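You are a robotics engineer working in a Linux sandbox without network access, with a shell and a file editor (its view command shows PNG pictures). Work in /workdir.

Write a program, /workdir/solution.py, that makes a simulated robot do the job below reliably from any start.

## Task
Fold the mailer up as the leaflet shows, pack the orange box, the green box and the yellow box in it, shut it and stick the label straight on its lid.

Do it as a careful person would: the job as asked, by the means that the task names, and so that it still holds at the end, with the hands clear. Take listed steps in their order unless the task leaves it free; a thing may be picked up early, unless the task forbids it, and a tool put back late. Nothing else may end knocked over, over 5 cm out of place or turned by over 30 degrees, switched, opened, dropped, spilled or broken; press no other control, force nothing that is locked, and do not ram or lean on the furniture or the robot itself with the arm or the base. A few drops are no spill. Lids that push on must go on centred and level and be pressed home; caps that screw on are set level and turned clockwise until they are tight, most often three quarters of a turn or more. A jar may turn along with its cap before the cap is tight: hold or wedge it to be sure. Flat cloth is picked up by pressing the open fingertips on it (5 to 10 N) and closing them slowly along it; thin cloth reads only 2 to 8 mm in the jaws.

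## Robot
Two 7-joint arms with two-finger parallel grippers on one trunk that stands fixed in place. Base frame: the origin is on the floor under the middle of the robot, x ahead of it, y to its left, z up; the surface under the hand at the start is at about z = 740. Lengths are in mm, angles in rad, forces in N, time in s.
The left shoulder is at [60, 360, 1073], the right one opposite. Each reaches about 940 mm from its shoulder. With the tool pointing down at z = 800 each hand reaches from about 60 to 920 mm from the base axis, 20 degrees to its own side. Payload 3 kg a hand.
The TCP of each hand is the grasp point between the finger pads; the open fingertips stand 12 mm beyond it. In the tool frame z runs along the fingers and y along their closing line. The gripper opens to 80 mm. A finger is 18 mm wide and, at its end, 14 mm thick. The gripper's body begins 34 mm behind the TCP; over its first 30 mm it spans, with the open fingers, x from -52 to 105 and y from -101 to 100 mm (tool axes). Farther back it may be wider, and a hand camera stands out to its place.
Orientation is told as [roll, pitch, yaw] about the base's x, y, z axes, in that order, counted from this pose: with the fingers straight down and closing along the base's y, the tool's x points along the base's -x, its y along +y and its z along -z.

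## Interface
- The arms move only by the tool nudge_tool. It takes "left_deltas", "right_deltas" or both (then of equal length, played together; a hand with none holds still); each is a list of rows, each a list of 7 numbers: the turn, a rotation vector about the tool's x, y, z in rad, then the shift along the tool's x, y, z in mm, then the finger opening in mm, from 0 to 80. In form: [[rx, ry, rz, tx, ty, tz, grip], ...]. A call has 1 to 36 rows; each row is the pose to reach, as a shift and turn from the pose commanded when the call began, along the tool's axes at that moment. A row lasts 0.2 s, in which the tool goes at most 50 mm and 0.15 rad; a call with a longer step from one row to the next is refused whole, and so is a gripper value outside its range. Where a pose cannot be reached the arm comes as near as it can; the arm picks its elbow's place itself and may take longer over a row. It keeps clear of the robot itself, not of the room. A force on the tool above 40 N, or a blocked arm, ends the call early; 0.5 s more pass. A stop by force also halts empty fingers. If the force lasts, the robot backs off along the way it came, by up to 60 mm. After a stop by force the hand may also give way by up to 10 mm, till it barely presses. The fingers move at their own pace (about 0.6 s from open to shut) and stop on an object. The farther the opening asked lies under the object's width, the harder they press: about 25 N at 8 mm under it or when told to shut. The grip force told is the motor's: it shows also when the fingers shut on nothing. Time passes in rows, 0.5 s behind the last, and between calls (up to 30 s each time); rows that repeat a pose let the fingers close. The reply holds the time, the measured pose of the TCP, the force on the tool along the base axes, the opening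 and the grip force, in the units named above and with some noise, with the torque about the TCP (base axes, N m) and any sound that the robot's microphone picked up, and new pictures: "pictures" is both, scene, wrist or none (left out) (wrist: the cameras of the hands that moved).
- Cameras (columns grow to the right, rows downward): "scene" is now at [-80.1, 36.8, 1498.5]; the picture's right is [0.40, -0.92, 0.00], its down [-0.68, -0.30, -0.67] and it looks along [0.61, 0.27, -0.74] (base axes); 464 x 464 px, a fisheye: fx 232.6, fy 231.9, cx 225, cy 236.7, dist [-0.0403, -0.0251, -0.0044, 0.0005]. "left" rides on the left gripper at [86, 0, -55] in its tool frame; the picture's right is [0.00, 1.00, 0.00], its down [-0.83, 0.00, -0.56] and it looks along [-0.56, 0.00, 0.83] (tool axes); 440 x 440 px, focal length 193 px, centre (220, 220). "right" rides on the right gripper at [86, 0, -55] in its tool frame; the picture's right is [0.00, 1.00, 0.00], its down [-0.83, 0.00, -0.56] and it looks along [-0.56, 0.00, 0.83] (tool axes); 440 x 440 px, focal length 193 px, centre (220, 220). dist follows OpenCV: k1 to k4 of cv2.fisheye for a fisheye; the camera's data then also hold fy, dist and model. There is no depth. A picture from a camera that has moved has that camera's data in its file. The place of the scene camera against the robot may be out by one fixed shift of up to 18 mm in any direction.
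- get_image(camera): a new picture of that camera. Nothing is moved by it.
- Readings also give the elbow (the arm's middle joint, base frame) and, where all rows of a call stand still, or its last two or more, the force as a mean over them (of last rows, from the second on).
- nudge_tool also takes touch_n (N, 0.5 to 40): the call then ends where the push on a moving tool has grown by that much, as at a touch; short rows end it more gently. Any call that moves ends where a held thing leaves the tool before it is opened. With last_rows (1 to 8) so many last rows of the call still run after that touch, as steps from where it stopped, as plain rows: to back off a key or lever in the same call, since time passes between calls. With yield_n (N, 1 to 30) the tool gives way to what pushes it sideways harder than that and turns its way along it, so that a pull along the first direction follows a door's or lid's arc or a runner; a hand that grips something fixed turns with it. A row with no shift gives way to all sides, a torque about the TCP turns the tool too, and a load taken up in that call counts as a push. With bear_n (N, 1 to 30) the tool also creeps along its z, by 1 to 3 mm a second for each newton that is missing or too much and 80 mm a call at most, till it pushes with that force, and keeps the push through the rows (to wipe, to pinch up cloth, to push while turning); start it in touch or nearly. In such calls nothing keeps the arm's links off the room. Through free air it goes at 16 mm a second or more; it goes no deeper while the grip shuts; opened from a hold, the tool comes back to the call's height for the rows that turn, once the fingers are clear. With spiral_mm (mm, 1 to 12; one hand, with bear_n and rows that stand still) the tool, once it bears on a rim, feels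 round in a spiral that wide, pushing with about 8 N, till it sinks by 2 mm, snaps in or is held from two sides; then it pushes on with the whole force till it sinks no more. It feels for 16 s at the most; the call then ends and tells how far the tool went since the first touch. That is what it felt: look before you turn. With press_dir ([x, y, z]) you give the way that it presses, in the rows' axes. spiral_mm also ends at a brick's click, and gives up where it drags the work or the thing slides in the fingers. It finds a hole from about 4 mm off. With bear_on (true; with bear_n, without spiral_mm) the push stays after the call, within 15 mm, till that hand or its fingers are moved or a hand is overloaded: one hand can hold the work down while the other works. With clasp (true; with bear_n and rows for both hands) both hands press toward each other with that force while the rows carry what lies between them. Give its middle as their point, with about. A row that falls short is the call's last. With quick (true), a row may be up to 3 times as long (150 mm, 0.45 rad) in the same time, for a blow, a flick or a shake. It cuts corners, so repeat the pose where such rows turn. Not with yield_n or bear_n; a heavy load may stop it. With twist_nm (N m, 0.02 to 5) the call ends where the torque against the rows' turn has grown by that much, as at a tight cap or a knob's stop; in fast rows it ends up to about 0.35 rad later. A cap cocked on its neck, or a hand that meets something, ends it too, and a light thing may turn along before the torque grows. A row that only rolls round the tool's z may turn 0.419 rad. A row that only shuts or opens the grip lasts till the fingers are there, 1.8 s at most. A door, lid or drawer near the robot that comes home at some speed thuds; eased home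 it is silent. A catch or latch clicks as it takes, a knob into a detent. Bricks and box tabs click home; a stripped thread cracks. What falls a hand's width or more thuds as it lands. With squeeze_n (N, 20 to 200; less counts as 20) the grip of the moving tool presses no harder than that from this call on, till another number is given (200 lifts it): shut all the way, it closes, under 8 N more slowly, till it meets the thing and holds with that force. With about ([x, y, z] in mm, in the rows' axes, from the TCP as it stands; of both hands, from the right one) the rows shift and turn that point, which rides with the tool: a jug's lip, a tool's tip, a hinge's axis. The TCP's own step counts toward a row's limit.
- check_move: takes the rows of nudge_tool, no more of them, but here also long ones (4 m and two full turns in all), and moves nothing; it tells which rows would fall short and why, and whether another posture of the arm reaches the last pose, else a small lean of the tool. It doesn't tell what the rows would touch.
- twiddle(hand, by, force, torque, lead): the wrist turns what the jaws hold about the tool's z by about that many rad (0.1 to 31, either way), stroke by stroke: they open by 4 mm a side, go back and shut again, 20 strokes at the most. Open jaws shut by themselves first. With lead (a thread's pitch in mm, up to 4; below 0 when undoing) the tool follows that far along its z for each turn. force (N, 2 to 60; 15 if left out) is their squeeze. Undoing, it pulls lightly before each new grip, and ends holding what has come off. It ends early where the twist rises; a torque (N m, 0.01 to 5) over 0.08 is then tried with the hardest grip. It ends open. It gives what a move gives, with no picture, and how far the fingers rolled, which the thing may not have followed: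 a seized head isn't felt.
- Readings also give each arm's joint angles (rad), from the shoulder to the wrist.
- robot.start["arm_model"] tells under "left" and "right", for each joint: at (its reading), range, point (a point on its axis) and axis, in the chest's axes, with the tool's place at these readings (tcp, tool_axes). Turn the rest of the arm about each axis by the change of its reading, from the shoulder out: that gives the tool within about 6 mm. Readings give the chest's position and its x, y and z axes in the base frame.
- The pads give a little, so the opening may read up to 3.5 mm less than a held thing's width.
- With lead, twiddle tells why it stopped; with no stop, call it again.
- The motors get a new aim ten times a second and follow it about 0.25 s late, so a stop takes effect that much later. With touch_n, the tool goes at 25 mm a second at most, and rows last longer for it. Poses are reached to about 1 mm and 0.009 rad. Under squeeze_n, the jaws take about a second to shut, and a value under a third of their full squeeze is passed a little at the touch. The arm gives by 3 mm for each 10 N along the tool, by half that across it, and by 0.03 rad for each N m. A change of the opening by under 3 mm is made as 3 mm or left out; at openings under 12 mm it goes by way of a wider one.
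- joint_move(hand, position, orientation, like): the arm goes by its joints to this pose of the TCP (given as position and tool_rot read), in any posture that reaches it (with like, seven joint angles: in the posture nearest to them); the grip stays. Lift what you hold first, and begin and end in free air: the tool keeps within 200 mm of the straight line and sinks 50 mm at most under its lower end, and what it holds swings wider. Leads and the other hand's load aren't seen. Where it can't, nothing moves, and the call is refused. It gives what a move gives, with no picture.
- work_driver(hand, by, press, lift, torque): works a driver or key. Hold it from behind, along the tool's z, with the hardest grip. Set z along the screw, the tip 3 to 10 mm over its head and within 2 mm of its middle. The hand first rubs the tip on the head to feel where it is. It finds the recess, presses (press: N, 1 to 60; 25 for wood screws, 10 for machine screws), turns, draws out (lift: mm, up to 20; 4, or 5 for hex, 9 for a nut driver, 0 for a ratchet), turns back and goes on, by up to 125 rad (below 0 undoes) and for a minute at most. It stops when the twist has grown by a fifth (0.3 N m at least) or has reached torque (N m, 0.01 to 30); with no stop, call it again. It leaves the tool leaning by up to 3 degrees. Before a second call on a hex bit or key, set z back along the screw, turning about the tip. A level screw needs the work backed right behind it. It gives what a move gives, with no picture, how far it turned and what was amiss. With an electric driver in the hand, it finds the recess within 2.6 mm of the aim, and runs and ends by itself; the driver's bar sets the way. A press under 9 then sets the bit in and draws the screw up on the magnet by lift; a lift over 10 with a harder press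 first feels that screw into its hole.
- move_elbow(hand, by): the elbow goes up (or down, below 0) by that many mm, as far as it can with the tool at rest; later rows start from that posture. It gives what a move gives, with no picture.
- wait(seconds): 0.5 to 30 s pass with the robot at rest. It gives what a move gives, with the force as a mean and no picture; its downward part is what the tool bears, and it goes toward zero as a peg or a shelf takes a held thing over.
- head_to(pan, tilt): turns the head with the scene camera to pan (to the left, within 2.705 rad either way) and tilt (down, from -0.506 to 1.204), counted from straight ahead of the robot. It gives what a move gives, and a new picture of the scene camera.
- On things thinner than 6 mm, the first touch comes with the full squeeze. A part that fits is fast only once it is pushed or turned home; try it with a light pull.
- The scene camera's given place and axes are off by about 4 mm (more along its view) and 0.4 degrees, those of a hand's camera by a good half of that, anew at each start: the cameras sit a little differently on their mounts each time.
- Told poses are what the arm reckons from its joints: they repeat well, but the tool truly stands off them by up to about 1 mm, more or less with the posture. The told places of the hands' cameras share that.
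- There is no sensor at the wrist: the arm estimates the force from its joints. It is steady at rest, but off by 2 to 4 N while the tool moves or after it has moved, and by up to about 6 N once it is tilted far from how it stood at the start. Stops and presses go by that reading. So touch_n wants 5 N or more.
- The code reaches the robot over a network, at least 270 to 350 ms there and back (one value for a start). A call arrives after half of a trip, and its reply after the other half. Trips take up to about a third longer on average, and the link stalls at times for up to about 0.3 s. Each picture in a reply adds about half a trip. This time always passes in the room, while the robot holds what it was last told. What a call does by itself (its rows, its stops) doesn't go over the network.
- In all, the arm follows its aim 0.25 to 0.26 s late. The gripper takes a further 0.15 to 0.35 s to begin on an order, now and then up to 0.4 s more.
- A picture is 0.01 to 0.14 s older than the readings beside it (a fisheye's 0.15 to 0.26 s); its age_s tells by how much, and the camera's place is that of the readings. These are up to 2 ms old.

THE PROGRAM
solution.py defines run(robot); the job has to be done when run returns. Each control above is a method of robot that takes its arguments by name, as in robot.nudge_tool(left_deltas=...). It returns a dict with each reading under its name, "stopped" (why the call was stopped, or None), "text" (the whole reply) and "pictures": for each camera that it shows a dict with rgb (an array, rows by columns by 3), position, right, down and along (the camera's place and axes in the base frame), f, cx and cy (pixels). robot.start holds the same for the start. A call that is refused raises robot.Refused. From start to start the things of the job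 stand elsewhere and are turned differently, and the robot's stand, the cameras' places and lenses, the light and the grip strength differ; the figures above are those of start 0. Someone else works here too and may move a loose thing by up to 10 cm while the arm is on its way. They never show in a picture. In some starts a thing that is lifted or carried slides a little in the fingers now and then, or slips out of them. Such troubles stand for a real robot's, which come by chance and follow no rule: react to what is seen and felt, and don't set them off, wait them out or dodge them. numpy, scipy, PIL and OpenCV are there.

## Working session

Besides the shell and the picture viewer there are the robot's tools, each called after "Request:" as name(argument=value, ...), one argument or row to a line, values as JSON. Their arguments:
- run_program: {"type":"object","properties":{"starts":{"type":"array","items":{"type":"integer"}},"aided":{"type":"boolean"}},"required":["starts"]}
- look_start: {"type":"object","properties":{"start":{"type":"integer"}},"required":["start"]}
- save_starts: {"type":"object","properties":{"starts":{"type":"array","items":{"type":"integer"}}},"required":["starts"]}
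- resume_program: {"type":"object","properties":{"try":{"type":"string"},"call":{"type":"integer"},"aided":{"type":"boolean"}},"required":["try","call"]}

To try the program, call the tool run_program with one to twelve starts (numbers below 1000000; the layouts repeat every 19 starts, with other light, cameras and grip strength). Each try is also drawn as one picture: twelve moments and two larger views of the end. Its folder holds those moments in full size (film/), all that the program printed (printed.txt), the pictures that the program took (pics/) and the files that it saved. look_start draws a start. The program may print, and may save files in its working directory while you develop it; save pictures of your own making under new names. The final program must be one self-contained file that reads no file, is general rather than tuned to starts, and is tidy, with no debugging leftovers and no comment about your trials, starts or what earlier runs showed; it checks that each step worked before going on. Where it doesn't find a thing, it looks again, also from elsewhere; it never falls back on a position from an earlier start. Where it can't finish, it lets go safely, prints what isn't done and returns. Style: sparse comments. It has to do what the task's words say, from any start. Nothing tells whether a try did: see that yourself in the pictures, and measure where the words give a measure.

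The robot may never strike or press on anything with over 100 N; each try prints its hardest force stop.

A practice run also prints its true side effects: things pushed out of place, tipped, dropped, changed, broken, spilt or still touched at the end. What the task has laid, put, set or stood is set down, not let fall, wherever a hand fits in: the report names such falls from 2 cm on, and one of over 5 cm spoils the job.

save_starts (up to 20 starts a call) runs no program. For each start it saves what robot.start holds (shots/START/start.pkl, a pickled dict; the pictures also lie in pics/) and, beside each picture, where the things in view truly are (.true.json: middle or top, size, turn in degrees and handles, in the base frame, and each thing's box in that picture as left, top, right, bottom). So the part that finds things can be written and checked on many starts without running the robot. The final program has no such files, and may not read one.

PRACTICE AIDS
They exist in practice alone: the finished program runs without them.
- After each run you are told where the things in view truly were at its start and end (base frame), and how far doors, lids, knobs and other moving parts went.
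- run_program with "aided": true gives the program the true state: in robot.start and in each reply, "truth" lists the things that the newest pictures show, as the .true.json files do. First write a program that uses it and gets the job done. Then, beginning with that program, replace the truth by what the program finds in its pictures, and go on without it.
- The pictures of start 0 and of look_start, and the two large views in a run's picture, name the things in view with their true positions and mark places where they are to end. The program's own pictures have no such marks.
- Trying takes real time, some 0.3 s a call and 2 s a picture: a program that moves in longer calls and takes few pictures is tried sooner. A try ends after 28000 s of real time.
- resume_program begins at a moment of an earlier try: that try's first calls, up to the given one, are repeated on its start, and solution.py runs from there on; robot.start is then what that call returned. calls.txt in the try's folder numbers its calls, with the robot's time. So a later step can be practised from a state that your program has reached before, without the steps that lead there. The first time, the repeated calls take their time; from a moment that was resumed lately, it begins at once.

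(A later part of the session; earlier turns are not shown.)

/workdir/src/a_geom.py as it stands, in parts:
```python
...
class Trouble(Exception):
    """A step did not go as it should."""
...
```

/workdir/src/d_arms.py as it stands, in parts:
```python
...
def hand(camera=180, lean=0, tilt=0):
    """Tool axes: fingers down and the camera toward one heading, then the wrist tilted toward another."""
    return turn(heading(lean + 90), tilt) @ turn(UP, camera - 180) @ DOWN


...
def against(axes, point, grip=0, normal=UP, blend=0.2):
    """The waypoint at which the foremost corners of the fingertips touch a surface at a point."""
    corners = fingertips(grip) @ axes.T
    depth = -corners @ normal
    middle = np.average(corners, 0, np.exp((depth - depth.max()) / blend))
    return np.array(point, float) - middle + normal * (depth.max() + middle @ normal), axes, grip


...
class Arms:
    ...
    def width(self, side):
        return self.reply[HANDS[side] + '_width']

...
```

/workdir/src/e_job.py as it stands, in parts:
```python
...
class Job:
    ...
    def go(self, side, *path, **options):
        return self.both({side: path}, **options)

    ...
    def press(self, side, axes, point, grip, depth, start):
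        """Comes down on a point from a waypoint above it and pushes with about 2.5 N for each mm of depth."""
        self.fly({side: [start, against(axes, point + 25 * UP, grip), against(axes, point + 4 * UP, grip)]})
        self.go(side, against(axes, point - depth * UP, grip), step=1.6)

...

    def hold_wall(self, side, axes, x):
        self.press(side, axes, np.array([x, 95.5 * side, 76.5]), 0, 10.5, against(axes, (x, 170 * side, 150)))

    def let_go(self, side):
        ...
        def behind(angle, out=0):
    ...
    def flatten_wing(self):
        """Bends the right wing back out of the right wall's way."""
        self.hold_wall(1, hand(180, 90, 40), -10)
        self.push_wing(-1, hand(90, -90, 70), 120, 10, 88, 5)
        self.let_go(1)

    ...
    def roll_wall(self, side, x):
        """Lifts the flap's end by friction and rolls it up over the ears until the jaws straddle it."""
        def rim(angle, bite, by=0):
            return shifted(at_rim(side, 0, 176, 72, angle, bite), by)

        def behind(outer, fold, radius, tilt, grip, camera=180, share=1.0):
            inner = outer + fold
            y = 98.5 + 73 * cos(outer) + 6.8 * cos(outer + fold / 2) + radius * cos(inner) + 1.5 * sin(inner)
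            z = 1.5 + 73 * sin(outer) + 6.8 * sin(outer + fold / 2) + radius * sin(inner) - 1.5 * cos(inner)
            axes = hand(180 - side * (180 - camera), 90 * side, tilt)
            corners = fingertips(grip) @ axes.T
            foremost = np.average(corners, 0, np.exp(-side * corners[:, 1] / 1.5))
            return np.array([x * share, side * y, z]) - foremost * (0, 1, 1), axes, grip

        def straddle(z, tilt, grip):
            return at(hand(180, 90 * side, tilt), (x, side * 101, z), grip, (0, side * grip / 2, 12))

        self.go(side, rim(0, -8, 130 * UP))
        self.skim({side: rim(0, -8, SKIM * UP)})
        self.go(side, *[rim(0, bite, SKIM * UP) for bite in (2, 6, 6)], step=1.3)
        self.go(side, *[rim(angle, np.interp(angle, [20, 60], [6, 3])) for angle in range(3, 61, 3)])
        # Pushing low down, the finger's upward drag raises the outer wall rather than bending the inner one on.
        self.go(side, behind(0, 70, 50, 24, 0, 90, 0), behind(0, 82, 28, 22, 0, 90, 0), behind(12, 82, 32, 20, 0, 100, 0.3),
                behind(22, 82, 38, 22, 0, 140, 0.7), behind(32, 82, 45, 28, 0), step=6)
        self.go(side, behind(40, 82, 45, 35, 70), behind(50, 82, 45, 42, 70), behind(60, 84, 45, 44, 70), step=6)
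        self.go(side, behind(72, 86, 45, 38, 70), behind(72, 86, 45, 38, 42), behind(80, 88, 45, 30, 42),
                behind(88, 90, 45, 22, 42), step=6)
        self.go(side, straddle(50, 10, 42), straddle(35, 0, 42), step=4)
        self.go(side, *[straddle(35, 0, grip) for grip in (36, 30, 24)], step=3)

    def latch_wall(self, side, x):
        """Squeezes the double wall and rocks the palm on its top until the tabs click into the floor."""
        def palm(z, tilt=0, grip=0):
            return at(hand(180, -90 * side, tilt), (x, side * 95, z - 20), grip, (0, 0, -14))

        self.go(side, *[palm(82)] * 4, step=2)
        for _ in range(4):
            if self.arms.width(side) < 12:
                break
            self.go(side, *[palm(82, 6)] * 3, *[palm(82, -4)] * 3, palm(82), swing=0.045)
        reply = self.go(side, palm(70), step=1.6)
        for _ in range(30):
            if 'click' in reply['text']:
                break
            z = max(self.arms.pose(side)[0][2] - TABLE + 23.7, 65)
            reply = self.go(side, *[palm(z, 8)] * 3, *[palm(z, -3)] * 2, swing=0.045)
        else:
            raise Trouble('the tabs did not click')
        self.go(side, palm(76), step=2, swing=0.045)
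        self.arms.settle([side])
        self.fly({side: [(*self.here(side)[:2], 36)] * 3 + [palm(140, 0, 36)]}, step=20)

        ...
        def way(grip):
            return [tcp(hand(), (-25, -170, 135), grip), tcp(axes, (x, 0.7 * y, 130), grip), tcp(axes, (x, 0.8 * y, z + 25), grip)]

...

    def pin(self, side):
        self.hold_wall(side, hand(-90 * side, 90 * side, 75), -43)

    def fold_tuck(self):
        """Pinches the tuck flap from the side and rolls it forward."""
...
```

```bash
cd /workdir; cat src/a_geom.py src/d_arms.py
```

```text
"""Fold a mailer, pack three boxes in it, shut it and stick the label on its lid.

Lengths are in mm and angles in degrees. The mailer's own frame has its origin on the
table under the middle of the floor panel, x toward the lid and y to the left.
A side is 1 for left and -1 for right.
"""
import cv2
import numpy as np
from scipy.spatial.transform import Rotation

TABLE = 740.0
UP = np.array([0.0, 0.0, 1.0])
HANDS = {1: 'left', -1: 'right'}
DOWN = np.diag([-1.0, 1.0, -1.0])


class Trouble(Exception):
    """A step did not go as it should."""


def sin(angle):
    return np.sin(np.radians(angle))


def cos(angle):
    return np.cos(np.radians(angle))


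def heading(angle):
    return np.array([cos(angle), sin(angle), 0.0])


def turn(axis, angle):
    x, y, z = axis
    cross = np.array([[0, -z, y], [z, 0, -x], [-y, x, 0]])
    return np.eye(3) + sin(angle) * cross + (1 - cos(angle)) * cross @ cross


def place(points, pose):
    """Points of a thing's own frame in the base frame."""
    return np.asarray(points, float) @ turn(UP, pose['yaw']).T + [pose['x'], pose['y'], pose['z']]


def local(points, pose):
    return (np.asarray(points, float) - [pose['x'], pose['y'], pose['z']]) @ turn(UP, pose['yaw'])


def block(xs, ys, zs):
    return np.array([(x, y, z) for x in xs for y in ys for z in zs], float)


def patch(x0, x1, y0, y1, z=0.0, gap=10):
    """A level rectangle as evenly spread points."""
    xs, ys = (np.linspace(a, b, int((b - a) / gap) + 2) for a, b in ((x0, x1), (y0, y1)))
    return block(xs, ys, [z])


def ring(half_x, half_y, z=0.0, gap=10):
    points = patch(-half_x, half_x, -half_y, half_y, z, gap)
    return points[np.isclose(abs(points[:, :2]), [half_x, half_y]).any(1)]


# ---- The mailer ----

def mirrored(half):
    return half + [(x, -y) for x, y in half[::-1]]


def die_cut():
    """Each panel of the flat blank: its parent, a point and the axis of its crease, and its outline."""
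    ear = [(63.5, 95), (132.3, 95), (130.3, 126), (117, 151.7), (66, 151.7), (63.5, 148)]
    wing = [(137, 87.5), (142, 105), (154, 123), (170, 138), (187, 150), (225, 150), (247, 87.5)]
    panels = {
        'floor': (None, None, None, mirrored([(-61.5, 98.5), (61.5, 98.5)])),
        'front': ('floor', (-61.5, 0), (0, 1), mirrored([(-134.5, 95), (-61.5, 95)])),
        'back': ('floor', (61.5, 0), (0, -1), mirrored([(61.5, 95), (134.5, 95)])),
        'lid': ('back', (134.5, 0), (0, -1), mirrored([(134.5, 87.5), (254, 87.5)])),
        'tuck': ('lid', (254, 0), (0, -1), mirrored([(254, 81.5), (302, 81.5), (315, 76), (320, 64)]))}
    for side in HANDS:
        for name, parent, outline in (
                ('front ear', 'front', [(-x, y) for x, y in ear]),
                ('back ear', 'back', ear),
                ('wing', 'lid', wing),
                ('outer', 'floor', [(-62.3, 98.5), (62.3, 98.5), (62.3, 171.4), (-62.3, 171.4)]),
                ('top', ('outer', side), [(-58.5, 171.4), (58.5, 171.4), (58.5, 178.2), (-58.5, 178.2)]),
                ('inner', ('top', side), [(-58.3, 178.2), (58.3, 178.2), (55, 248), (-55, 248)])):
            outline = [(x, side * y) for x, y in outline]
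            panels[name, side] = (parent, (0, outline[0][1]), (side, 0), outline)
    return panels


PANELS = die_cut()
SLABS = {name: np.array([(x, y, z) for z in (0, 3) for x, y in panel[3]]) for name, panel in PANELS.items()}


def mailer_bodies(state):
    """The corners of each panel, for a state that holds the pose and the angle of each crease."""
    frames = {'floor': (turn(UP, state['yaw']), place((0, 0, 0), state))}
    for name, (parent, point, axis, _) in PANELS.items():
        if parent:
            axes, origin = frames[parent]
            hinge, fold = np.array([*point, 1.5]), turn((*axis, 0), state[name])
            frames[name] = axes @ fold, origin + axes @ (hinge - fold @ hinge)
    return [SLABS[name] @ axes.T + origin for name, (axes, origin) in frames.items()]


def surface(bodies, gap=12):
    """Points spread over slabs."""
    points = []
    for body in bodies:
        face = body[len(body) // 2:]
        for a, b in zip(face, np.roll(face, 1, 0)):
            for rim in np.linspace(a, b, int(np.linalg.norm(a - b) / gap) + 1, endpoint=False):
                points += [rim, (rim + face.mean(0)) / 2]
    return np.array(points)


# ---- The arms ----
# A waypoint is the TCP's place, the tool's axes and the opening of the jaws.

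def hand(camera=180, lean=0, tilt=0):
    """Tool axes: fingers down and the camera toward one heading, then the wrist tilted toward another."""
    return turn(heading(lean + 90), tilt) @ turn(UP, camera - 180) @ DOWN


def at(axes, point, grip=0, spot=(0, 0, 12)):
    """The waypoint that puts a spot of the tool, by default between the fingertips, on a point."""
    return np.array(point, float) - axes @ spot, axes, grip


def tcp(axes, point, grip=0):
    return at(axes, point, grip, (0, 0, 0))


def fingertips(grip):
    return block((-9, 9), (-grip / 2 - 14, -grip / 2, grip / 2, grip / 2 + 14), [12])


def against(axes, point, grip=0, normal=UP, blend=0.2):
    """The waypoint at which the foremost corners of the fingertips touch a surface at a point."""
    corners = fingertips(grip) @ axes.T
    depth = -corners @ normal
    middle = np.average(corners, 0, np.exp((depth - depth.max()) / blend))
    return np.array(point, float) - middle + normal * (depth.max() + middle @ normal), axes, grip


def placed(waypoint, pose):
    point, axes, grip = waypoint
    return place(point, pose), turn(UP, pose['yaw']) @ axes, grip


def shifted(waypoint, by):
    return waypoint[0] + by, *waypoint[1:]


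def lean_and_spin(axes):
    """Tool axes as three numbers that blend without winding the wrist the long way round."""
    axis = np.cross(-UP, axes[:, 2])
    size = np.linalg.norm(axis)
    lean = axis * np.arctan2(size, -axes[2, 2]) / max(size, 1e-12)
    spun = Rotation.from_rotvec(-lean).as_matrix() @ axes @ DOWN
    return np.array([lean[0], lean[1], np.arctan2(spun[1, 0], spun[0, 0])])


def blend(start, end, share):
    a, b, spin = lean_and_spin(start[1]) * (1 - share) + lean_and_spin(end[1]) * share
    axes = Rotation.from_rotvec([a, b, 0]).as_matrix() @ turn(UP, np.degrees(spin)) @ DOWN
    return start[0] + (end[0] - start[0]) * share, axes, end[2]


class Arms:
    """Moves the hands through waypoints of the base frame and keeps track of what they are told."""

    def __init__(self, robot):
        self.robot, self.reply = robot, robot.start
        self.aim = {side: (*self.pose(side), min(self.width(side), 80.0)) for side in HANDS}

    def pose(self, side):
        point, angles = (self.reply[HANDS[side] + key] for key in ('_position', '_tool_rot'))
        return np.array(point, float), Rotation.from_euler('xyz', angles).as_matrix() @ DOWN

    def width(self, side):
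        return self.reply[HANDS[side] + '_width']

    def settle(self, sides=HANDS):
        """Takes the measured poses as the commanded ones, which they are in free air and after a stop."""
        for side in sides:
            self.aim[side] = (*self.pose(side), self.aim[side][2])

    def rows(self, paths, step, swing):
        rows, last = [], {side: self.aim[side] for side in paths}
        for i in range(max(map(len, paths.values()))):
            goal = {side: path[min(i, len(path) - 1)] for side, path in paths.items()}
            count = 1 + int(max(max(np.linalg.norm(goal[side][0] - last[side][0]) / step,
                                    np.linalg.norm(lean_and_spin(goal[side][1]) - lean_and_spin(last[side][1])) / swing)
                                for side in paths) - 0.001)
            rows += [{side: blend(last[side], goal[side], (j + 1) / count) for side in paths} for j in range(count)]
            last = goal
        return rows

    def move(self, paths, step=45, swing=0.13, carrying=False, pictures=None):
        """Follows a path with one hand or both, by at most step mm and swing rad in a row."""
        rows = self.rows(paths, step, swing)
        while rows:
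            batch, rows = rows[:36], rows[36:]
            options = {'pictures': pictures} if pictures and not rows else {}
            for side in paths:
                origin, axes, _ = self.aim[side]
                options[HANDS[side] + '_deltas'] = [
                    [*Rotation.from_matrix(axes.T @ row[side][1]).as_rotvec().tolist(),
                     *((row[side][0] - origin) @ axes).tolist(), float(row[side][2])] for row in batch]
            try:
                self.reply = self.robot.nudge_tool(**options)
            except self.robot.Refused as refusal:
                raise Trouble(str(refusal))
            self.aim.update(batch[-1])
            wanted = dict(self.aim)
            stop = self.reply['stopped'] or 'out of reach' in self.reply['text'] and 'a pose is out of reach'
            if stop:
                self.settle()
                if carrying or 'left the tool' not in stop:
                    raise Trouble(stop)
                idle = {side: [wanted[side]] for side in HANDS if side not in paths}
                if idle:
                    self.move(idle, step=2)
                gaps = [sum(np.linalg.norm(row[side][0] - self.aim[side][0]) for side in paths) for row in batch]
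                rows = batch[np.argmin(gaps):] + rows
        return self.reply

    def raise_elbow(self, side):
        """Brings an elbow that has swung aside back up."""
        if abs(self.reply[HANDS[side] + '_joint angles'][2]) > 0.5:
            self.reply = self.robot.move_elbow(hand=HANDS[side], by=150)
            self.settle([side])

    def wait(self, seconds):
        self.reply = self.robot.wait(seconds=seconds)
```

```bash
cd /workdir; cat src/b_pics.py src/c_find.py
```

```text
# ---- Pictures ----

# Ranges of hue and strength in the plane of log(red / green) and log(blue / green).
COLOURS = {'brown': (-80, -30, 0.17, 1.2), 'blue': (105, 160, 0.25, 9), 'orange': (-60, -15, 0.7, 9),
           'yellow': (-100, -70, 0.6, 9), 'green': (-180, -125, 0.4, 9)}


class Camera:
    """What is learnt about a camera: its white, and how far it sits off its told place."""

    def __init__(self, name, picture):
        self.name = name
        rgb = cv2.blur(picture['rgb'], (3, 3)).reshape(-1, 3) + 1.0
        rgb = rgb[(rgb[:, 1] > 80) & (rgb.max(1) < 252)]
        counts, edges, _ = np.histogram2d(*np.log(rgb[:, ::2] / rgb[:, 1:2]).T, 60, [(-0.3, 0.3)] * 2)
        peak = np.unravel_index(cv2.GaussianBlur(counts, (0, 0), 1.5).argmax(), counts.shape)
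        red, blue = np.exp(edges[list(peak)] + 0.005)
        self.white, self.grey = np.float32([red, 1, blue]), np.float32(np.median(rgb[:, 1]))
        self.fix = np.zeros(7)  # shift, turn, and by how many pixels things look too fat


class View:
    def __init__(self, camera, picture, opening=None):
        self.camera, self.picture = camera, picture
        self.centre = np.array(picture['position'], float)
        self.axes = np.array([picture[key] for key in ('right', 'down', 'along')], float)
        self.rgb = (picture['rgb'] / camera.white).astype(np.float32) + 1
        smooth = cv2.GaussianBlur(self.rgb, (0, 0), 0.7)
        red, blue = np.log(smooth[..., ::2] / smooth[..., 1:2]).transpose(2, 0, 1)
        self.hue, self.strength = np.degrees(np.arctan2(blue, red)), np.hypot(red, blue) * (smooth.max(2) > 25)
        self.maps = {name: self.tinted(*limits) for name, limits in COLOURS.items()}
        self.maps['warm'] = np.clip((self.rgb[..., 0] - self.rgb[..., 2]) / (self.rgb[..., 0] + 10), -0.05, 0.4) / 0.35
        self.maps['light'] = np.log(self.rgb.mean(2) / camera.grey)
        self.maps['dark'] = np.float32((self.maps['light'] < -0.6) & (self.strength < 0.35))
        self.clear = np.ones(self.hue.shape, np.float32)
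        if opening is not None:
            self.hide_hand(opening)

    def tinted(self, first, last, weakest, strongest):
        return np.float32((self.hue > first) & (self.hue < last) & (self.strength > weakest) & (self.strength < strongest))

    def hide_hand(self, opening):
        axes = np.array([(0, 1, 0), (-0.828, 0, -0.561), (-0.561, 0, 0.828)])
        parts = [block((-19, 19), (-150, 150), (-31, -32))]
        for inner in (opening / 2 - 2, -opening / 2 + 2):
            outer = inner + np.sign(inner or 1) * np.array([19, 32])
            parts.append(np.vstack([block((-11, 11), (inner, outer[0]), [14]), block((-12, 12), (inner, outer[1]), [-32])]))
        for part in parts:
            seen = (part - (86, 0, -55)) @ axes.T
            paint(self.clear, seen[:, :2] / seen[:, 2:] * self.picture['f'] + (self.picture['cx'], self.picture['cy']), 0)
        self.clear[-50:] = 0

    def project(self, points):
        picture, fix = self.picture, self.camera.fix
        seen = (points - self.centre) @ self.axes.T - fix[:3]
        x, y, z = np.moveaxis(seen - np.cross(np.radians(fix[3:6]), seen), -1, 0)
        if picture.get('model') == 'fisheye':
            radius = np.hypot(x, y) + 1e-9
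            angle = np.arctan2(radius, z)
            scale = angle * np.polyval([*picture['dist'][::-1], 1], angle ** 2) / radius
        else:
            scale = 1 / np.maximum(z, 10)
        return np.stack([picture['cx'] + picture['f'] * x * scale,
                         picture['cy'] + picture.get('fy', picture['f']) * y * scale], -1)

    def cover(self, bodies):
        """The mask of convex bodies."""
        mask = np.zeros(self.clear.shape, np.float32)
        for pixels in np.split(self.project(np.vstack(bodies)), np.cumsum([len(b) for b in bodies[:-1]], dtype=int)):
            paint(mask, pixels, 1)
        return mask


def paint(image, pixels, value):
    hull = cv2.convexHull(np.int32(np.round((pixels - 0.5) * 16)))
    cv2.fillConvexPoly(image, hull, value, shift=4)


def sample(image, pixels):
    grid = np.float32(pixels - 0.5).reshape(len(pixels), -1, 2)
    return cv2.remap(image, grid, None, cv2.INTER_LINEAR).reshape(pixels.shape[:-1])


def from_above(views, key, grid):
    """The mean of one map over the views, at a grid of points."""
    total, count = 0, 0
    for view in views:
        pixels = view.project(grid)
        clear = sample(view.clear, pixels)
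        total, count = total + clear * sample(view.maps[key], pixels), count + clear
    return np.float32(total / np.maximum(count, 0.9))


def match(views, pattern, centre, span, yaws, cell):
    """Where a pattern of (map, weight, points) fits best on the table: the pose and its score."""
    reach = int(max(np.hypot(*points[:, :2].T).max() for _, _, points in pattern) / cell) + 2
    xs, ys = (middle + cell * np.arange(-(half // cell) - reach, half // cell + reach + 1)
              for middle, half in zip(centre, span))
    layers = []
    for key, weight, points in pattern:
        for z in np.unique(points[:, 2]):
            seen = from_above(views, key, np.stack(np.meshgrid(xs, ys, TABLE + z, indexing='ij'), -1)[:, :, 0])
            layers.append((seen, weight / len(points), points[points[:, 2] == z]))
    best = None, -np.inf
    for yaw in yaws:
        scores = 0
        for seen, weight, points in layers:
            kernel = np.zeros((2 * reach + 1,) * 2, np.float32)
            np.add.at(kernel, tuple(np.round(points @ turn(UP, -yaw) / cell + reach).astype(int).T[:2]), weight)
            scores = scores + cv2.matchTemplate(seen, kernel, cv2.TM_CCORR)
        i, j = np.unravel_index(scores.argmax(), scores.shape)
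        if scores[i, j] > best[1]:
            best = dict(x=xs[i + reach], y=ys[j + reach], z=TABLE, yaw=float(yaw)), scores[i, j]
    return best


def contour(view, bodies):
    """Points along the silhouette, as mixes of the bodies' corners, and their outward normals."""
    pixels = view.project(np.vstack(bodies))
    mixes, normals, first = [], [], 0
    for body in bodies:
        hull = first + cv2.convexHull(np.float32(pixels[first:first + len(body)]), returnPoints=False).ravel()
        first += len(body)
        for i, j in zip(hull, np.roll(hull, -1)):
            along = pixels[j] - pixels[i]
            length = np.linalg.norm(along)
            count = min(int(length / 3), 100)
            for share in (np.arange(count) + 0.5) / max(count, 1):
                mix = np.zeros(len(pixels))
                mix[i], mix[j] = 1 - share, share
                mixes.append(mix)
                normals.append((along[1] / length, -along[0] / length))
    return np.reshape(mixes, (-1, len(pixels))), np.reshape(normals, (-1, 2))


def edges(view, key, bodies, reach):
    """Where one map falls off near the silhouette: the mixes, the normals and the pixels found."""
    mixes, normals = contour(view, bodies)
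    if not len(mixes):
        return mixes, normals, normals
    pixels = view.project(mixes @ np.vstack(bodies))
    steps = np.arange(-reach - 1.5, reach + 1.6, 0.5)
    probes = pixels[:, None] + steps[:, None] * normals[:, None]
    profile = sample(cv2.GaussianBlur(view.maps[key], (0, 0), 0.8), probes)
    fall = profile[:, :-4] - profile[:, 4:]
    peak = (fall * (1 - 0.3 * (steps[2:-2] / reach) ** 2))[:, 1:-1].argmax(1) + 1
    before, top, after = (fall[np.arange(len(fall)), peak + i] for i in (-1, 0, 1))
    offset = steps[peak + 2] + 0.25 * np.clip((before - after) / np.minimum(before + after - 2 * top, -1e-6), -2, 2)
    good = (top > 0.3) & (sample(view.clear, probes).min(1) > 0.99)
    good &= sample(view.cover(bodies), probes[:, steps > 1.9]).max(1) < 0.5
    return mixes[good], normals[good], (pixels + offset[:, None] * normals)[good]


def fit(views, key, shape, state, doubts, reaches=(8, 5, 3, 2, 2), calibrate=False):
    """Fits the silhouette of shape(state) to the views; doubts gives the free values and their spreads."""
    cameras = list({view.camera: None for view in views}) if calibrate else []
    names, state = list(doubts), dict(state)
    values = np.concatenate([[state[name] for name in names]] + [camera.fix for camera in cameras])
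    prior, spread = values.copy(), list(doubts.values())
    for camera in cameras:
        spread += [10, 10, 10, 0.4, 0.4, 0.4, 0.5] if camera.name == 'scene' else [2, 2, 2.5, 0.25, 0.25, 0.25, 0.5]
    spread = np.array(spread, float)

    def adopt(values):
        state.update(zip(names, values))
        for camera, fix in zip(cameras, np.reshape(values[len(names):], (-1, 7))):
            camera.fix = fix.copy()
        return shape(state)

    def misses(values):
        corners = np.vstack(adopt(values))
        return np.concatenate([((view.project(mixes @ corners) - found) * normals).sum(1) + view.camera.fix[6]
                               for view, (mixes, normals, found) in zip(views, seen)])

    for reach in reaches:
        seen = [edges(view, key, adopt(values), reach) for view in views]
        miss = misses(values)
        slopes = np.array([(misses(values + step) - miss) * 100 for step in np.diag(spread / 100)]).T
        move = np.zeros(len(values))
        for _ in range(4):
            weights = 0.5 / (1 + ((miss + slopes @ move) / (0.3 * reach)) ** 2) ** 2
            weighted = slopes.T * weights
            move = -np.linalg.solve(weighted @ slopes + np.eye(len(values)), weighted @ miss + (values - prior) / spread)
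        values = values + move * spread
    adopt(values)
    return state


def overlap(views, key, bodies):
    """How well the bodies and the colour near them cover each other, from 0 to 1."""
    both = either = 0
    for view in views:
        mask = view.cover(bodies)
        colour = view.maps[key] * view.clear * cv2.dilate(mask, np.ones((25, 25), np.uint8))
        both, either = both + (mask * colour).sum(), either + np.maximum(mask * view.clear, colour).sum()
    return both / max(either, 1)


# ---- Finding things ----

BOXES = {'orange': (78, 46), 'green': (64, 42), 'yellow': (56, 36)}
BOARD = block((-65, 65), (-140, 140), (0, 8))
LABEL = block((-57, 57), (-38, 38), [0])


def best_angle(views, state, crease):
    """The angle of one crease that explains the brown best; the present one unless another is clearly better."""
    weights = [(2 * view.maps['brown'] - 1) * view.clear for view in views]

    def score(angle):
        bodies = mailer_bodies({**state, crease: angle})
        return sum((view.cover(bodies) * weight).sum() for view, weight in zip(views, weights))

    other = max(range(-30, 125, 6), key=lambda angle: score(angle) - 0.5 * abs(angle - state[crease]))
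    return float(other) if score(other) > score(state[crease]) + 60 else state[crease]


def find_mailer(views, state, moved=(), span=None):
    """The mailer near a guess, with the creases that may have moved; with a span it is sought that far off."""
    state = dict(state)
    if span:
        points = local(surface(mailer_bodies(state)), state) * (0.96, 0.96, 1)
        points[:, 2] = np.round(points[:, 2] / 25) * 25
        yaws = state['yaw'] + np.arange(-60, 61, 5)
        state.update(match(views, [('brown', 1, points)], (state['x'], state['y']), span, yaws, 8)[0])
    doubts = {'x': 20, 'y': 20, 'yaw': 5}
    doubts.update({name: 8 if name in moved else 2 for name in PANELS if name in moved or state.get(name)})
    state = fit(views, 'warm', mailer_bodies, state, doubts, (12, 8, 5))
    for _ in range(3):
        before = dict(state)
        for crease in moved:
            state[crease] = best_angle(views, state, crease)
        settled = state == before
        state = fit(views, 'warm', mailer_bodies, state, doubts, (5, 3, 2, 2))
        if settled:
            break
    return state if overlap(views, 'brown', mailer_bodies(state)) > 0.9 else None


def find_table(views, mailer):
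    """A frame on the table's near edge, at y = 0."""
    xs, ys = np.arange(mailer['x'] - 350, mailer['x'], 1.0), np.arange(-400.0, 401, 8)
    grid = block(xs, ys, [TABLE]).reshape(len(xs), len(ys), 3)
    # The head sees roughly where the top begins; only the hands see its edge without the face below it.
    top = from_above([view for view in views if view.camera.name == 'scene'], 'light', grid + (10, 0, 0)) > -0.35
    rise = 0
    for view in views:
        if view.camera.name != 'scene':
            pixels = view.project(grid)
            light, clear = sample(view.maps['light'], pixels), sample(view.clear * (1 - view.maps['brown']), pixels)
            rise = rise + np.clip(light[6:] - light[:-6], 0, 0.3) * (clear[6:] * clear[:-6] > 0.99) * top[6:]
    best = None, 0.05 * len(ys)
    for yaw in np.arange(-8, 8.1, 0.5):
        votes = sum(np.roll(column, round(y * sin(yaw))) for column, y in zip(rise.T, ys))
        votes = np.convolve(votes, np.ones(5) / 5, 'same')
        if votes.max() > best[1]:
            best = dict(x=xs[votes.argmax() + 3], y=0.0, z=TABLE, yaw=yaw), votes.max()
    return best[0]


def seek(views, pattern, table, yaws, cell):
    """Matches a pattern anywhere on the table."""
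    return match(views, pattern, (table['x'] + 260, 0), (230, 640), yaws, cell)


def find_board(views, table):
    pose, score = seek(views, [('blue', 1, ring(52, 128, 8)), ('blue', -1, ring(80, 155, 8))], table, range(0, 180, 6), 8)
    if score > 0.3:
        return fit(views, 'blue', lambda state: [place(BOARD, state)], pose, dict(x=10, y=10, yaw=4))


def find_feeder(views, table):
    """The label's frame on the feeder, x away from its free end."""
    body = np.vstack([patch(-25, 78, y, y + 6, 72) for y in (-53, 47)] + [patch(66, 78, -45, 45, 72)])
    pattern = [('dark', 1, body), ('dark', 0.5, patch(-20, 70, -45, 45, 20)), ('dark', -1, patch(-20, 48, -28, 28, 75)),
               ('dark', -0.3, ring(100, 100, 75))]
    pose, score = seek(views, pattern, table, range(-60, 61, 6), 6)
    if score > 0.5:
        return dict(pose, z=TABLE + 75.5)


def label_map(view):
    view.maps['label'] = 2.5 * np.clip(cv2.morphologyEx(view.maps['light'], cv2.MORPH_CLOSE, np.ones((9, 9))), -0.3, 0.5)


def find_label(views, guess):
    for view in views:
        label_map(view)
    pose = fit(views, 'label', lambda state: [place(LABEL, state)], guess, dict(x=15, y=15, yaw=8), (14, 10, 6, 3, 2, 2))
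    seen = sum(len(edges(view, 'label', [place(LABEL, pose)], 1.5)[0]) for view in views)
    if seen > 0.5 * sum(len(contour(view, [place(LABEL, pose)])[0]) for view in views):
        return pose


def box_body(name, pose):
    length, width = BOXES[name]
    return place(block((-length / 2, length / 2), (-width / 2, width / 2), (0, 16)), pose)


def spot_box(views, name, table):
    """Roughly where a box lies on the table."""
    pose, score = seek(views, [(name, 1, patch(-25, 25, -25, 25, 18, 5))], table, [0], 5)
    return pose if score > 0.02 else None


def find_box(view, name, guess, board):
    """A box in a close view."""
    length, width = BOXES[name]
    first, last = COLOURS[name][:2]
    card = cv2.dilate(cv2.morphologyEx(view.maps['brown'], cv2.MORPH_OPEN, np.ones((7, 7))), np.ones((5, 5)))
    tint = np.maximum(view.maps[name], view.tinted(first - 5, last + 5, 0.22, 9) * (1 - card))
    near = view.cover([place(block((-140, 140), (-140, 140), (0, 24)), guess)]) * view.clear
    count, parts = cv2.connectedComponents(np.uint8(cv2.dilate(tint * near, np.ones((3, 3)))))
    sizes = np.bincount(parts.ravel(), (view.maps[name] * near).ravel(), count)
    if sizes.max() < 60:
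        return None
    view.maps['box'] = np.zeros_like(tint)
    paint(view.maps['box'], np.argwhere((parts == sizes.argmax()) & (tint > 0))[:, ::-1] + 0.5, 1)
    pattern = [('box', 1, patch(-length / 2, length / 2, -width / 2, width / 2, 16, 3))]
    pose = match([view], pattern, (guess['x'], guess['y']), (140, 140), range(0, 180, 6), 3)[0]
    if board and (abs(local((pose['x'], pose['y'], 0), board)[:2]) < (65, 140)).all():
        pose['z'] += 8
    pose = fit([view], 'box', lambda state: [box_body(name, state)], pose, dict(x=10, y=10, yaw=10), (10, 8, 5, 3, 2))
    return pose if overlap([view], 'box', [box_body(name, pose)]) > 0.55 else None


def packed(views, name, mailer):
    grid = place(patch(-56, 56, -84, 84, 17, 2), mailer)[None]
    return from_above(views, name, grid).mean() > 0.004
```

```bash
cd /workdir; cat dev.py build.py sm.sh
```

```text
# ======== DEV ========
import pickle, time, traceback, base64, zlib
STATE = None
STOP = None
DENSE = ()
SHORT = {'front': 'F', 'back': 'B', 'lid': 'lid', 'tuck': 'tuck', **{(k, s): n + v for s, n in ((1, 'l'), (-1, 'r')) for k, v in {'front ear': 'FE', 'back ear': 'BE', 'wing': 'W', 'outer': 'O', 'top': 'T', 'inner': 'I'}.items()}}
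LONG = {'mailer front wall': 'front', 'mailer back wall': 'back', 'mailer lid': 'lid', 'mailer tuck flap': 'tuck', **{f'mailer {HANDS[s]} {a}': (k, s) for s in HANDS for a, k in {'front ear': 'front ear', 'back ear': 'back ear', 'lid wing': 'wing', 'outer wall': 'outer', 'wall top': 'top', 'inner wall': 'inner'}.items()}}
QR = np.array([[-2.86, -1.73, -2.86, 0.1, -2.86, -0.58, -3.65], [2.86, 1.73, 2.86, 3.04, 2.86, 3.12, 2.08]])
def L(*a):
    with open('log.txt', 'a') as f: print(*a, file=f)
def truth_of(reply):
    T = {}
    for t in reply.get('truth') or []:
        if t['name'] in LONG: T[LONG[t['name']]] = t['now']
        elif t['name'] == 'mailer': T.update(x=t['centre'][0], y=t['centre'][1], yaw=(t['yaw'] + 180) % 180 - 90, tilt=t['tilt'], zz=t['centre'][2])
        else: T[t['name']] = t
    return T
def fmt(p): return '(%.1f,%.1f,%.1f)' % (p['x'], p['y'], p['yaw']) if p and 'x' in p else str(None)
class Proxy:
    def __init__(s, r, n=0): s.r, s.n, s.Refused, s.start, s.job, s.last, s.T = r, n, r.Refused, r.start, None, r.start, {}
    def __getattr__(s, name):
        f = getattr(s.r, name)
        def call(**k):
            where = [fr for fr in traceback.extract_stack() if fr.name not in ('move', 'both', 'go', 'fly', 'call', 'peek', 'wait', '<lambda>')][-1]
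            dense = name == 'nudge_tool' and 'pictures' not in k and any(fr.name in DENSE for fr in traceback.extract_stack())
            if dense: k['pictures'] = 'both'
            try: rep = f(**k)
            except s.Refused as e:
                L('   REFUSED', where.name, e); raise
            s.n += 1; s.last = rep if rep['pictures'] else s.last; s.T.update(truth_of(rep))
            msg = ''
            for side, h in HANDS.items():
                if h + '_deltas' in k:
                    o, ax, _ = s.job.arms.aim[side]; want = o + ax @ np.array(k[h + '_deltas'][-1][3:6])
                    e = (np.array(rep[h + '_position']) - want) @ turn(UP, s.job.mailer['yaw'])
                    msg += ' %s[%d] e=%s w=%.1f' % (h[0], len(k[h + '_deltas']), ','.join('%.1f' % v for v in e), rep[h + '_width'])
                q = np.array(rep[h + '_joint angles']); mg = np.minimum(q - QR[0], QR[1] - q)
                if h + '_deltas' in k and mg.min() < 0.15 or k.get('hand') == h: msg += ' %sq=%s' % (h[0], ','.join('%.1f' % v for v in q))
                F = np.array(rep[h + '_ft_force']) @ turn(UP, s.job.mailer['yaw'])
                if np.abs(F).max() > 4: msg += ' %sF=%s' % (h[0], ','.join('%.0f' % v for v in F))
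            odd = [l for l in rep['text'].split('\n') if any(w in l for w in ('reach', 'heard', 'short', 'itself', 'near'))]
            L(s.n, 't=%.0f' % rep['clock'], '%s:%d' % (where.name, where.lineno), msg, 'STOP ' + rep['stopped'][:90] if rep['stopped'] else '', *[l[:200] for l in odd])
            if dense:
                T = truth_of(rep); L('        T', fmt(T), 'tilt', T.get('tilt'), *['%s=%.0f' % (n, T[k]) for k, n in SHORT.items() if abs(T.get(k, 0)) > 2.5])
            return rep
        return call
def pack_pics(views):
    return [(v.camera.name, {**v.picture, 'rgb': cv2.imencode('.png', v.picture['rgb'])[1]}, v.opening) for v in views]
_vinit = View.__init__
def vinit(s, c, p, opening=None): _vinit(s, c, p, opening); s.opening = opening
View.__init__ = vinit
PX = None
def record(kind, views, *args):
    with open('looks.pkl', 'ab') as f:
        pickle.dump(dict(kind=kind, n=PX.n, pics=pack_pics(views), args=args, truth=truth_of(PX.last), cams={n: dict(c.__dict__) for n, c in PX.job.cameras.items()}), f)
_fm, _fl, _fb, _pk = find_mailer, find_label, find_box, packed
def find_mailer(views, state, moved=(), span=None):
    t = time.process_time(); out = _fm(views, state, moved, span); record('mailer', views, dict(state), list(moved), span, out); T = truth_of(PX.last)
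    if out: L('   SEEN', fmt(out), 'true', fmt(T), 'tilt', T.get('tilt'), 'ov=%.2f' % overlap(views, 'brown', mailer_bodies(out)), *['%s=%.0f/%s' % (n, out[k], '%.0f' % T[k] if k in T else '?') for k, n in SHORT.items() if abs(out[k]) > 2.5 or abs(T.get(k, 0)) > 2.5], 'cpu %.1f' % (time.process_time() - t))
    else: L('   NOT SEEN span', span, 'true', fmt(T), *['%s=%.0f' % (n, T[k]) for k, n in SHORT.items() if abs(T.get(k, 0)) > 2.5])
    return out
def tt(name):
    t = truth_of(PX.last).get(name); return t and (t['centre'], t['yaw'], t['tilt'])
def find_label(views, guess):
    out = _fl(views, guess); record('label', views, dict(guess), out); L('   LABEL', fmt(out), 'true', tt('label')); return out
def find_box(view, name, guess, board):
    out = _fb(view, name, guess, board); record('box', [view], name, dict(guess), board, out); L('   BOX', name, fmt(out), 'true', tt(name + ' box')); return out
def packed(views, name, mailer):
    out = _pk(views, name, mailer); record('packed', views, name, dict(mailer), out); t = tt(name + ' box')
    L('   PACKED', name, out, t and (local(t[0], mailer).round(), t[1] - round(mailer['yaw']), t[2])); return out
_bp = Job.best_place
def best_place(s, rooms, depths):
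    g, gap = _bp(s, rooms, depths); L('   ROOM', rooms[0], 'now %.0f' % s.gaps(rooms[0], s.mailer)[0], 'best', fmt(g), '%.0f' % gap); return g, gap
Job.best_place = best_place
_att = Job.withdraw
def withdraw(s):
    import sys
    L('   WITHDRAW', str(sys.exc_info()[1])[:60], *[f'{fr.name}:{fr.lineno}' for fr in traceback.extract_tb(sys.exc_info()[2])]); _att(s)
Job.withdraw = withdraw
def run(robot):
    global PX
    st = pickle.loads(zlib.decompress(base64.b64decode(STATE))) if STATE else None
    PX = px = Proxy(robot, st['n'] if st else 0)
    if st: px.start = dict(robot.start, pictures={})
    job = px.job = Job(px)
    if st:
        job.__dict__.update(st['job'])
        for n, d in st['cams'].items(): job.cameras[n] = Camera.__new__(Camera); job.cameras[n].__dict__.update(d)
        if st['boxes']: job.look()
    steps = job.steps(); states = {}
    for i, (name, step) in enumerate(steps):
        if st and i < st['i']: continue
        states[i] = dict(i=i, name=name, n=px.n, boxes=name.startswith('pack'), job={k: pickle.loads(pickle.dumps(v)) for k, v in job.__dict__.items() if k not in ('robot', 'arms', 'cameras', 'views')}, cams={n: dict(c.__dict__) for n, c in job.cameras.items()})
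        pickle.dump(states, open('states.pkl', 'wb'))
        if i == STOP: print('stopped before', name); return
        L('==', i, name, 'call', px.n)
        try: step()
        except Trouble as trouble:
            job.withdraw(); print(f'Stopped in {i} {name}: {trouble}'); L('FAILED', name, trouble); return
        except Exception:
            L('FAILED', traceback.format_exc()); raise
        if i == 0: L('   table', fmt(job.table), 'board', fmt(job.board), 'label', fmt(job.label), *[(n, c.fix.round(1)) for n, c in job.cameras.items()])
    L('DONE'); print('done')
"""build.py [stop=N] [from=RUN:STEP] [x=extra.py] | final"""
import sys,glob,pickle,zlib,base64
s=''.join(open(f).read() for f in sorted(glob.glob('/workdir/src/*.py')))
A=dict(a.split('=') for a in sys.argv[1:] if '=' in a)
if 'final' not in sys.argv:
    d=open('/workdir/dev.py').read()
    if 'stop' in A: d=d.replace('STOP = None','STOP = '+A['stop'])
    if 'dense' in A: d=d.replace('DENSE = ()','DENSE = '+repr(A['dense'].split(',')))
    if 'from' in A:
        run,i=A['from'].split(':'); run=glob.glob(f'/workdir/runs/{run}*')[0]; st=pickle.load(open(run+'/states.pkl','rb'))[int(i)]
        d=d.replace('STATE = None','STATE = '+repr(base64.b64encode(zlib.compress(pickle.dumps(st))).decode())); print('resume',run.split('/')[-1],'call',st['n'],st['name'])
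    s+=d
    if 'x' in A: s+=open(A['x']).read()
open('/workdir/solution.py','w').write(s); compile(s,'s','exec')
#!/bin/bash
# summary of runs: ./sm.sh 059
for d in /workdir/runs/$1*; do echo "### $(basename $d)"; grep -E "^==|SEEN|ROOM|STOP|FAILED|WITHDRAW|REFUSED|reach|PACKED|DONE|LABEL|table|Error" $d/log.txt | grep -v "feel_table" | cut -c1-${2:-200}; done
```

```bash
cd /workdir; python3 - <<'E'
import re
p='src/e_job.py'; s=open(p).read()
old=s[s.index("        self.go(side, behind(0, 70, 50, 24, 0, 90, 0)"):s.index("        self.go(side, behind(40, 82, 45, 35, 70)")]
new='''        self.go(side, behind(3, 80, 50, 20, 0, 90, 0), behind(3, 84, 50, 24, 0, 90, 0), behind(3, 85, 36, 24, 0, 90, 0),
                behind(12, 82, 38, 22, 0, 100, 0.3), behind(22, 82, 42, 22, 0, 140, 0.7), behind(32, 82, 45, 28, 0), step=6)
'''
s=s.replace(old,new)
s=s.replace('''    def hold_wall(self, side, axes, x):
        self.press(side, axes, np.array([x, 95.5 * side, 76.5]), 0, 10.5, against(axes, (x, 170 * side, 150)))
''','''    def hold_wall(self):
        axes = hand(180, 90, 40)
        self.press(1, axes, np.array([-10, 110.5, 67]), 0, 10, against(axes, (-10, 180, 150)))

    def pin(self, side):
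        """Holds the mailer down with a hand that lies low, out of the lid's way."""
        axes = hand(-90 * side, 90 * side, 75)
        self.press(side, axes, np.array([-43, 95.5 * side, 76.5]), 0, 9, against(axes, (-43, 170 * side, 150)))
''')
s=s.replace('''    def pin(self, side):
        self.hold_wall(side, hand(-90 * side, 90 * side, 75), -43)

''','')
s=s.replace("self.hold_wall(1, hand(180, 90, 40), -10)","self.hold_wall()")
s=s.replace('''        self.go(side, *[palm(82)] * 4, step=2)
''','''        self.go(side, *[palm(82)] * 4, step=2)
        if not 6 < self.arms.width(side) < 30:
            raise Trouble('the wall is not in the jaws')
''')
open(p,'w').write(s)
E
grep -n "def " exp.py | head -60; sed -n '/def pin/,/^def /p' exp.py | head -30; cat t_h.py | head -60
```

```text
2:def press(b, h, x, y, R, g=80, depth=10):
5:def cage(b, x, y):
7:    def at(gap, z): return {HN[k]: P(b, (k * s * (77 + gap), k * (160 + gap), z + 12), hand(-90 * k), 0) for k in (1, -1)}
8:    def go(*poses, **kw): b.go(**{h: [p[h] for p in poses] for h in HN.values()}, **kw)
15:def front(b):
18:    def at(x, z): return P(b, np.array([x, Y, z]) - R @ [-9, 0, 12], R, 0)
22:    def tip(th):
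32:def edge(b, k, x, y0, ln, th, d, dz=0, cam=-1):
35:def wing(b, bite=4.0):
36:    def at(k, th, d, dz=0): return edge(b, k, 205, 87.5, 62.5, th, d, dz)
37:    def both(*poses, **kw): b.go(**{HN[k]: [at(k, *p) for p in poses] for k in (1, -1)}, **kw)
41:def behind(b, th, az, tilt, y, rad, dz=0):
46:def back(b):
48:    def at(th, y=-103, dz=0): return P(b, np.array([75.5 + 121 * C(th) - 12 * S(th), y, 2.3 + 121 * S(th) + 12 * C(th) + dz]) - R @ [9, 0, 12], R, 0)
56:def back2(b):
58:    def at(th, dy=0):
69:    def tip(x, y, z): return P(b, np.array([x, y, z]) - R @ [0, 0, 12], R, 0)
72:def hold(b, k):
75:def unhold(b, k):
78:def ears(b, k):
80:    def at(x, y, z, g, tilt=50):
98:def upright(b):
100:    def tip(x, y, z): return P(b, np.array([x, y, z]) - R @ [0, 0, 12], R, 0)
103:def roll(b, k, X):
106:    def at(th, d, dz=0): return edge(b, k, 0, 176, 72, th, d, dz, cam=1)
110:    def tip(y, z, tilt, g, cam, x):
113:    def at(O, chi, rho, tilt, g, cam=180, x=X):
116:    def ex(O, chi): b.expect(f'{O},{chi}', **{n + 'O': O, n + 'T': chi / 2, n + 'I': chi / 2, n + 'FE': 90, n + 'BE': 90})
120:    def straddle(z, tilt, g, gap=1):
126:def latch(b, k, X):
129:    def at(z, g, tilt=0):
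144:def walls(b):
146:def top(b, k, x=-10):
149:def untop(b, k, x=-10):
152:def flatten(b):
154:    def tip(x, y, z): return P(b, np.array([x, y, z]) - R @ [0, 0, 12], R, 0)
157:def walls2(b):
162:def pack(b):
181:def crease(b, k, top_deg=155):
184:    def tip(x, y, g): return P(b, np.array([x + g / 2, k * y, 145]) - R @ [0, 0, 12], R, g)
185:    def at(W, g=None):
195:def pin(b, k, x=-43):
198:def unpin(b, k, x=-43):
201:def knee(phi): return np.array([62.2 - 119.5 * S(phi), 74.5 + 119.5 * C(phi)])
202:def tuck(b, k=-1, most=100):
205:    def at(t, y, g, phi=0):
214:def close(b):
217:    def at(xf, z, g): return P(b, (xf + g / 2, 0, z + 12), R, g)
218:    def on(phi, tau, d):
220:    def hug(phi, tau, d):
231:    def lid(phi, r): return at(62.2 - r * S(phi) + 1.5 * C(phi) - 80, 74.5 + r * C(phi) + 1.5 * S(phi), 80)
235:def pincher(a, t=45, be=40):
237:def nip(corner, a, g, t=45):
239:def lab(b):
242:def peel(b, x, y, a):
244:    def go(*p, **kw): b.go(left=list(p), pictures='both', **kw); lab(b)
249:def stick(b, a):
250:    def go(*p, **kw): b.go(left=list(p), right=[(None, None)] * len(p), pictures='both', **kw); lab(b)
251:    def at(x, z, g=0, t=45, lift=0):
254:    def arc(th): return at(58.7 - 98 * C(th), 75 + 98 * S(th), 0, np.interp(th, [10, 53], [52, 45]))
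def pin(b, k, x=-43):
    R = hand(-90 * k, 90 * k, 75); h = HN[k]
    b.go(**{h: [P(b, low(R, 0, x, 170 * k, 150), R, 0), P(b, low(R, 0, x, 96 * k, 95), R, 0), P(b, low(R, 0, x, 96 * k, 81), R, 0)]}); b.go(**{h: [P(b, low(R, 0, x, 96 * k, 68), R, 0)]}, step=1.6)
def unpin(b, k, x=-43):
def pincher(a, t=45, be=40):
    c = np.array([C(t) * C(a), C(t) * S(a), S(t)]); return rot(c, be) @ hand(a + 90, a + 180, t)
def nip(corner, a, g, t=45):
import mock2,sys
from mock2 import m
r,j=mock2.make(2,every=1); S=j.steps(); S[0][1](); m.Job.make_room=lambda s,r:None
j.mailer.update(x=436,y=5,yaw=0,front=90); j.mailer['wing',-1]=20; r.lim=12
for n,f in S[4:6]: r.tag=n; f()
print(j.gaps('back',j.mailer))
```

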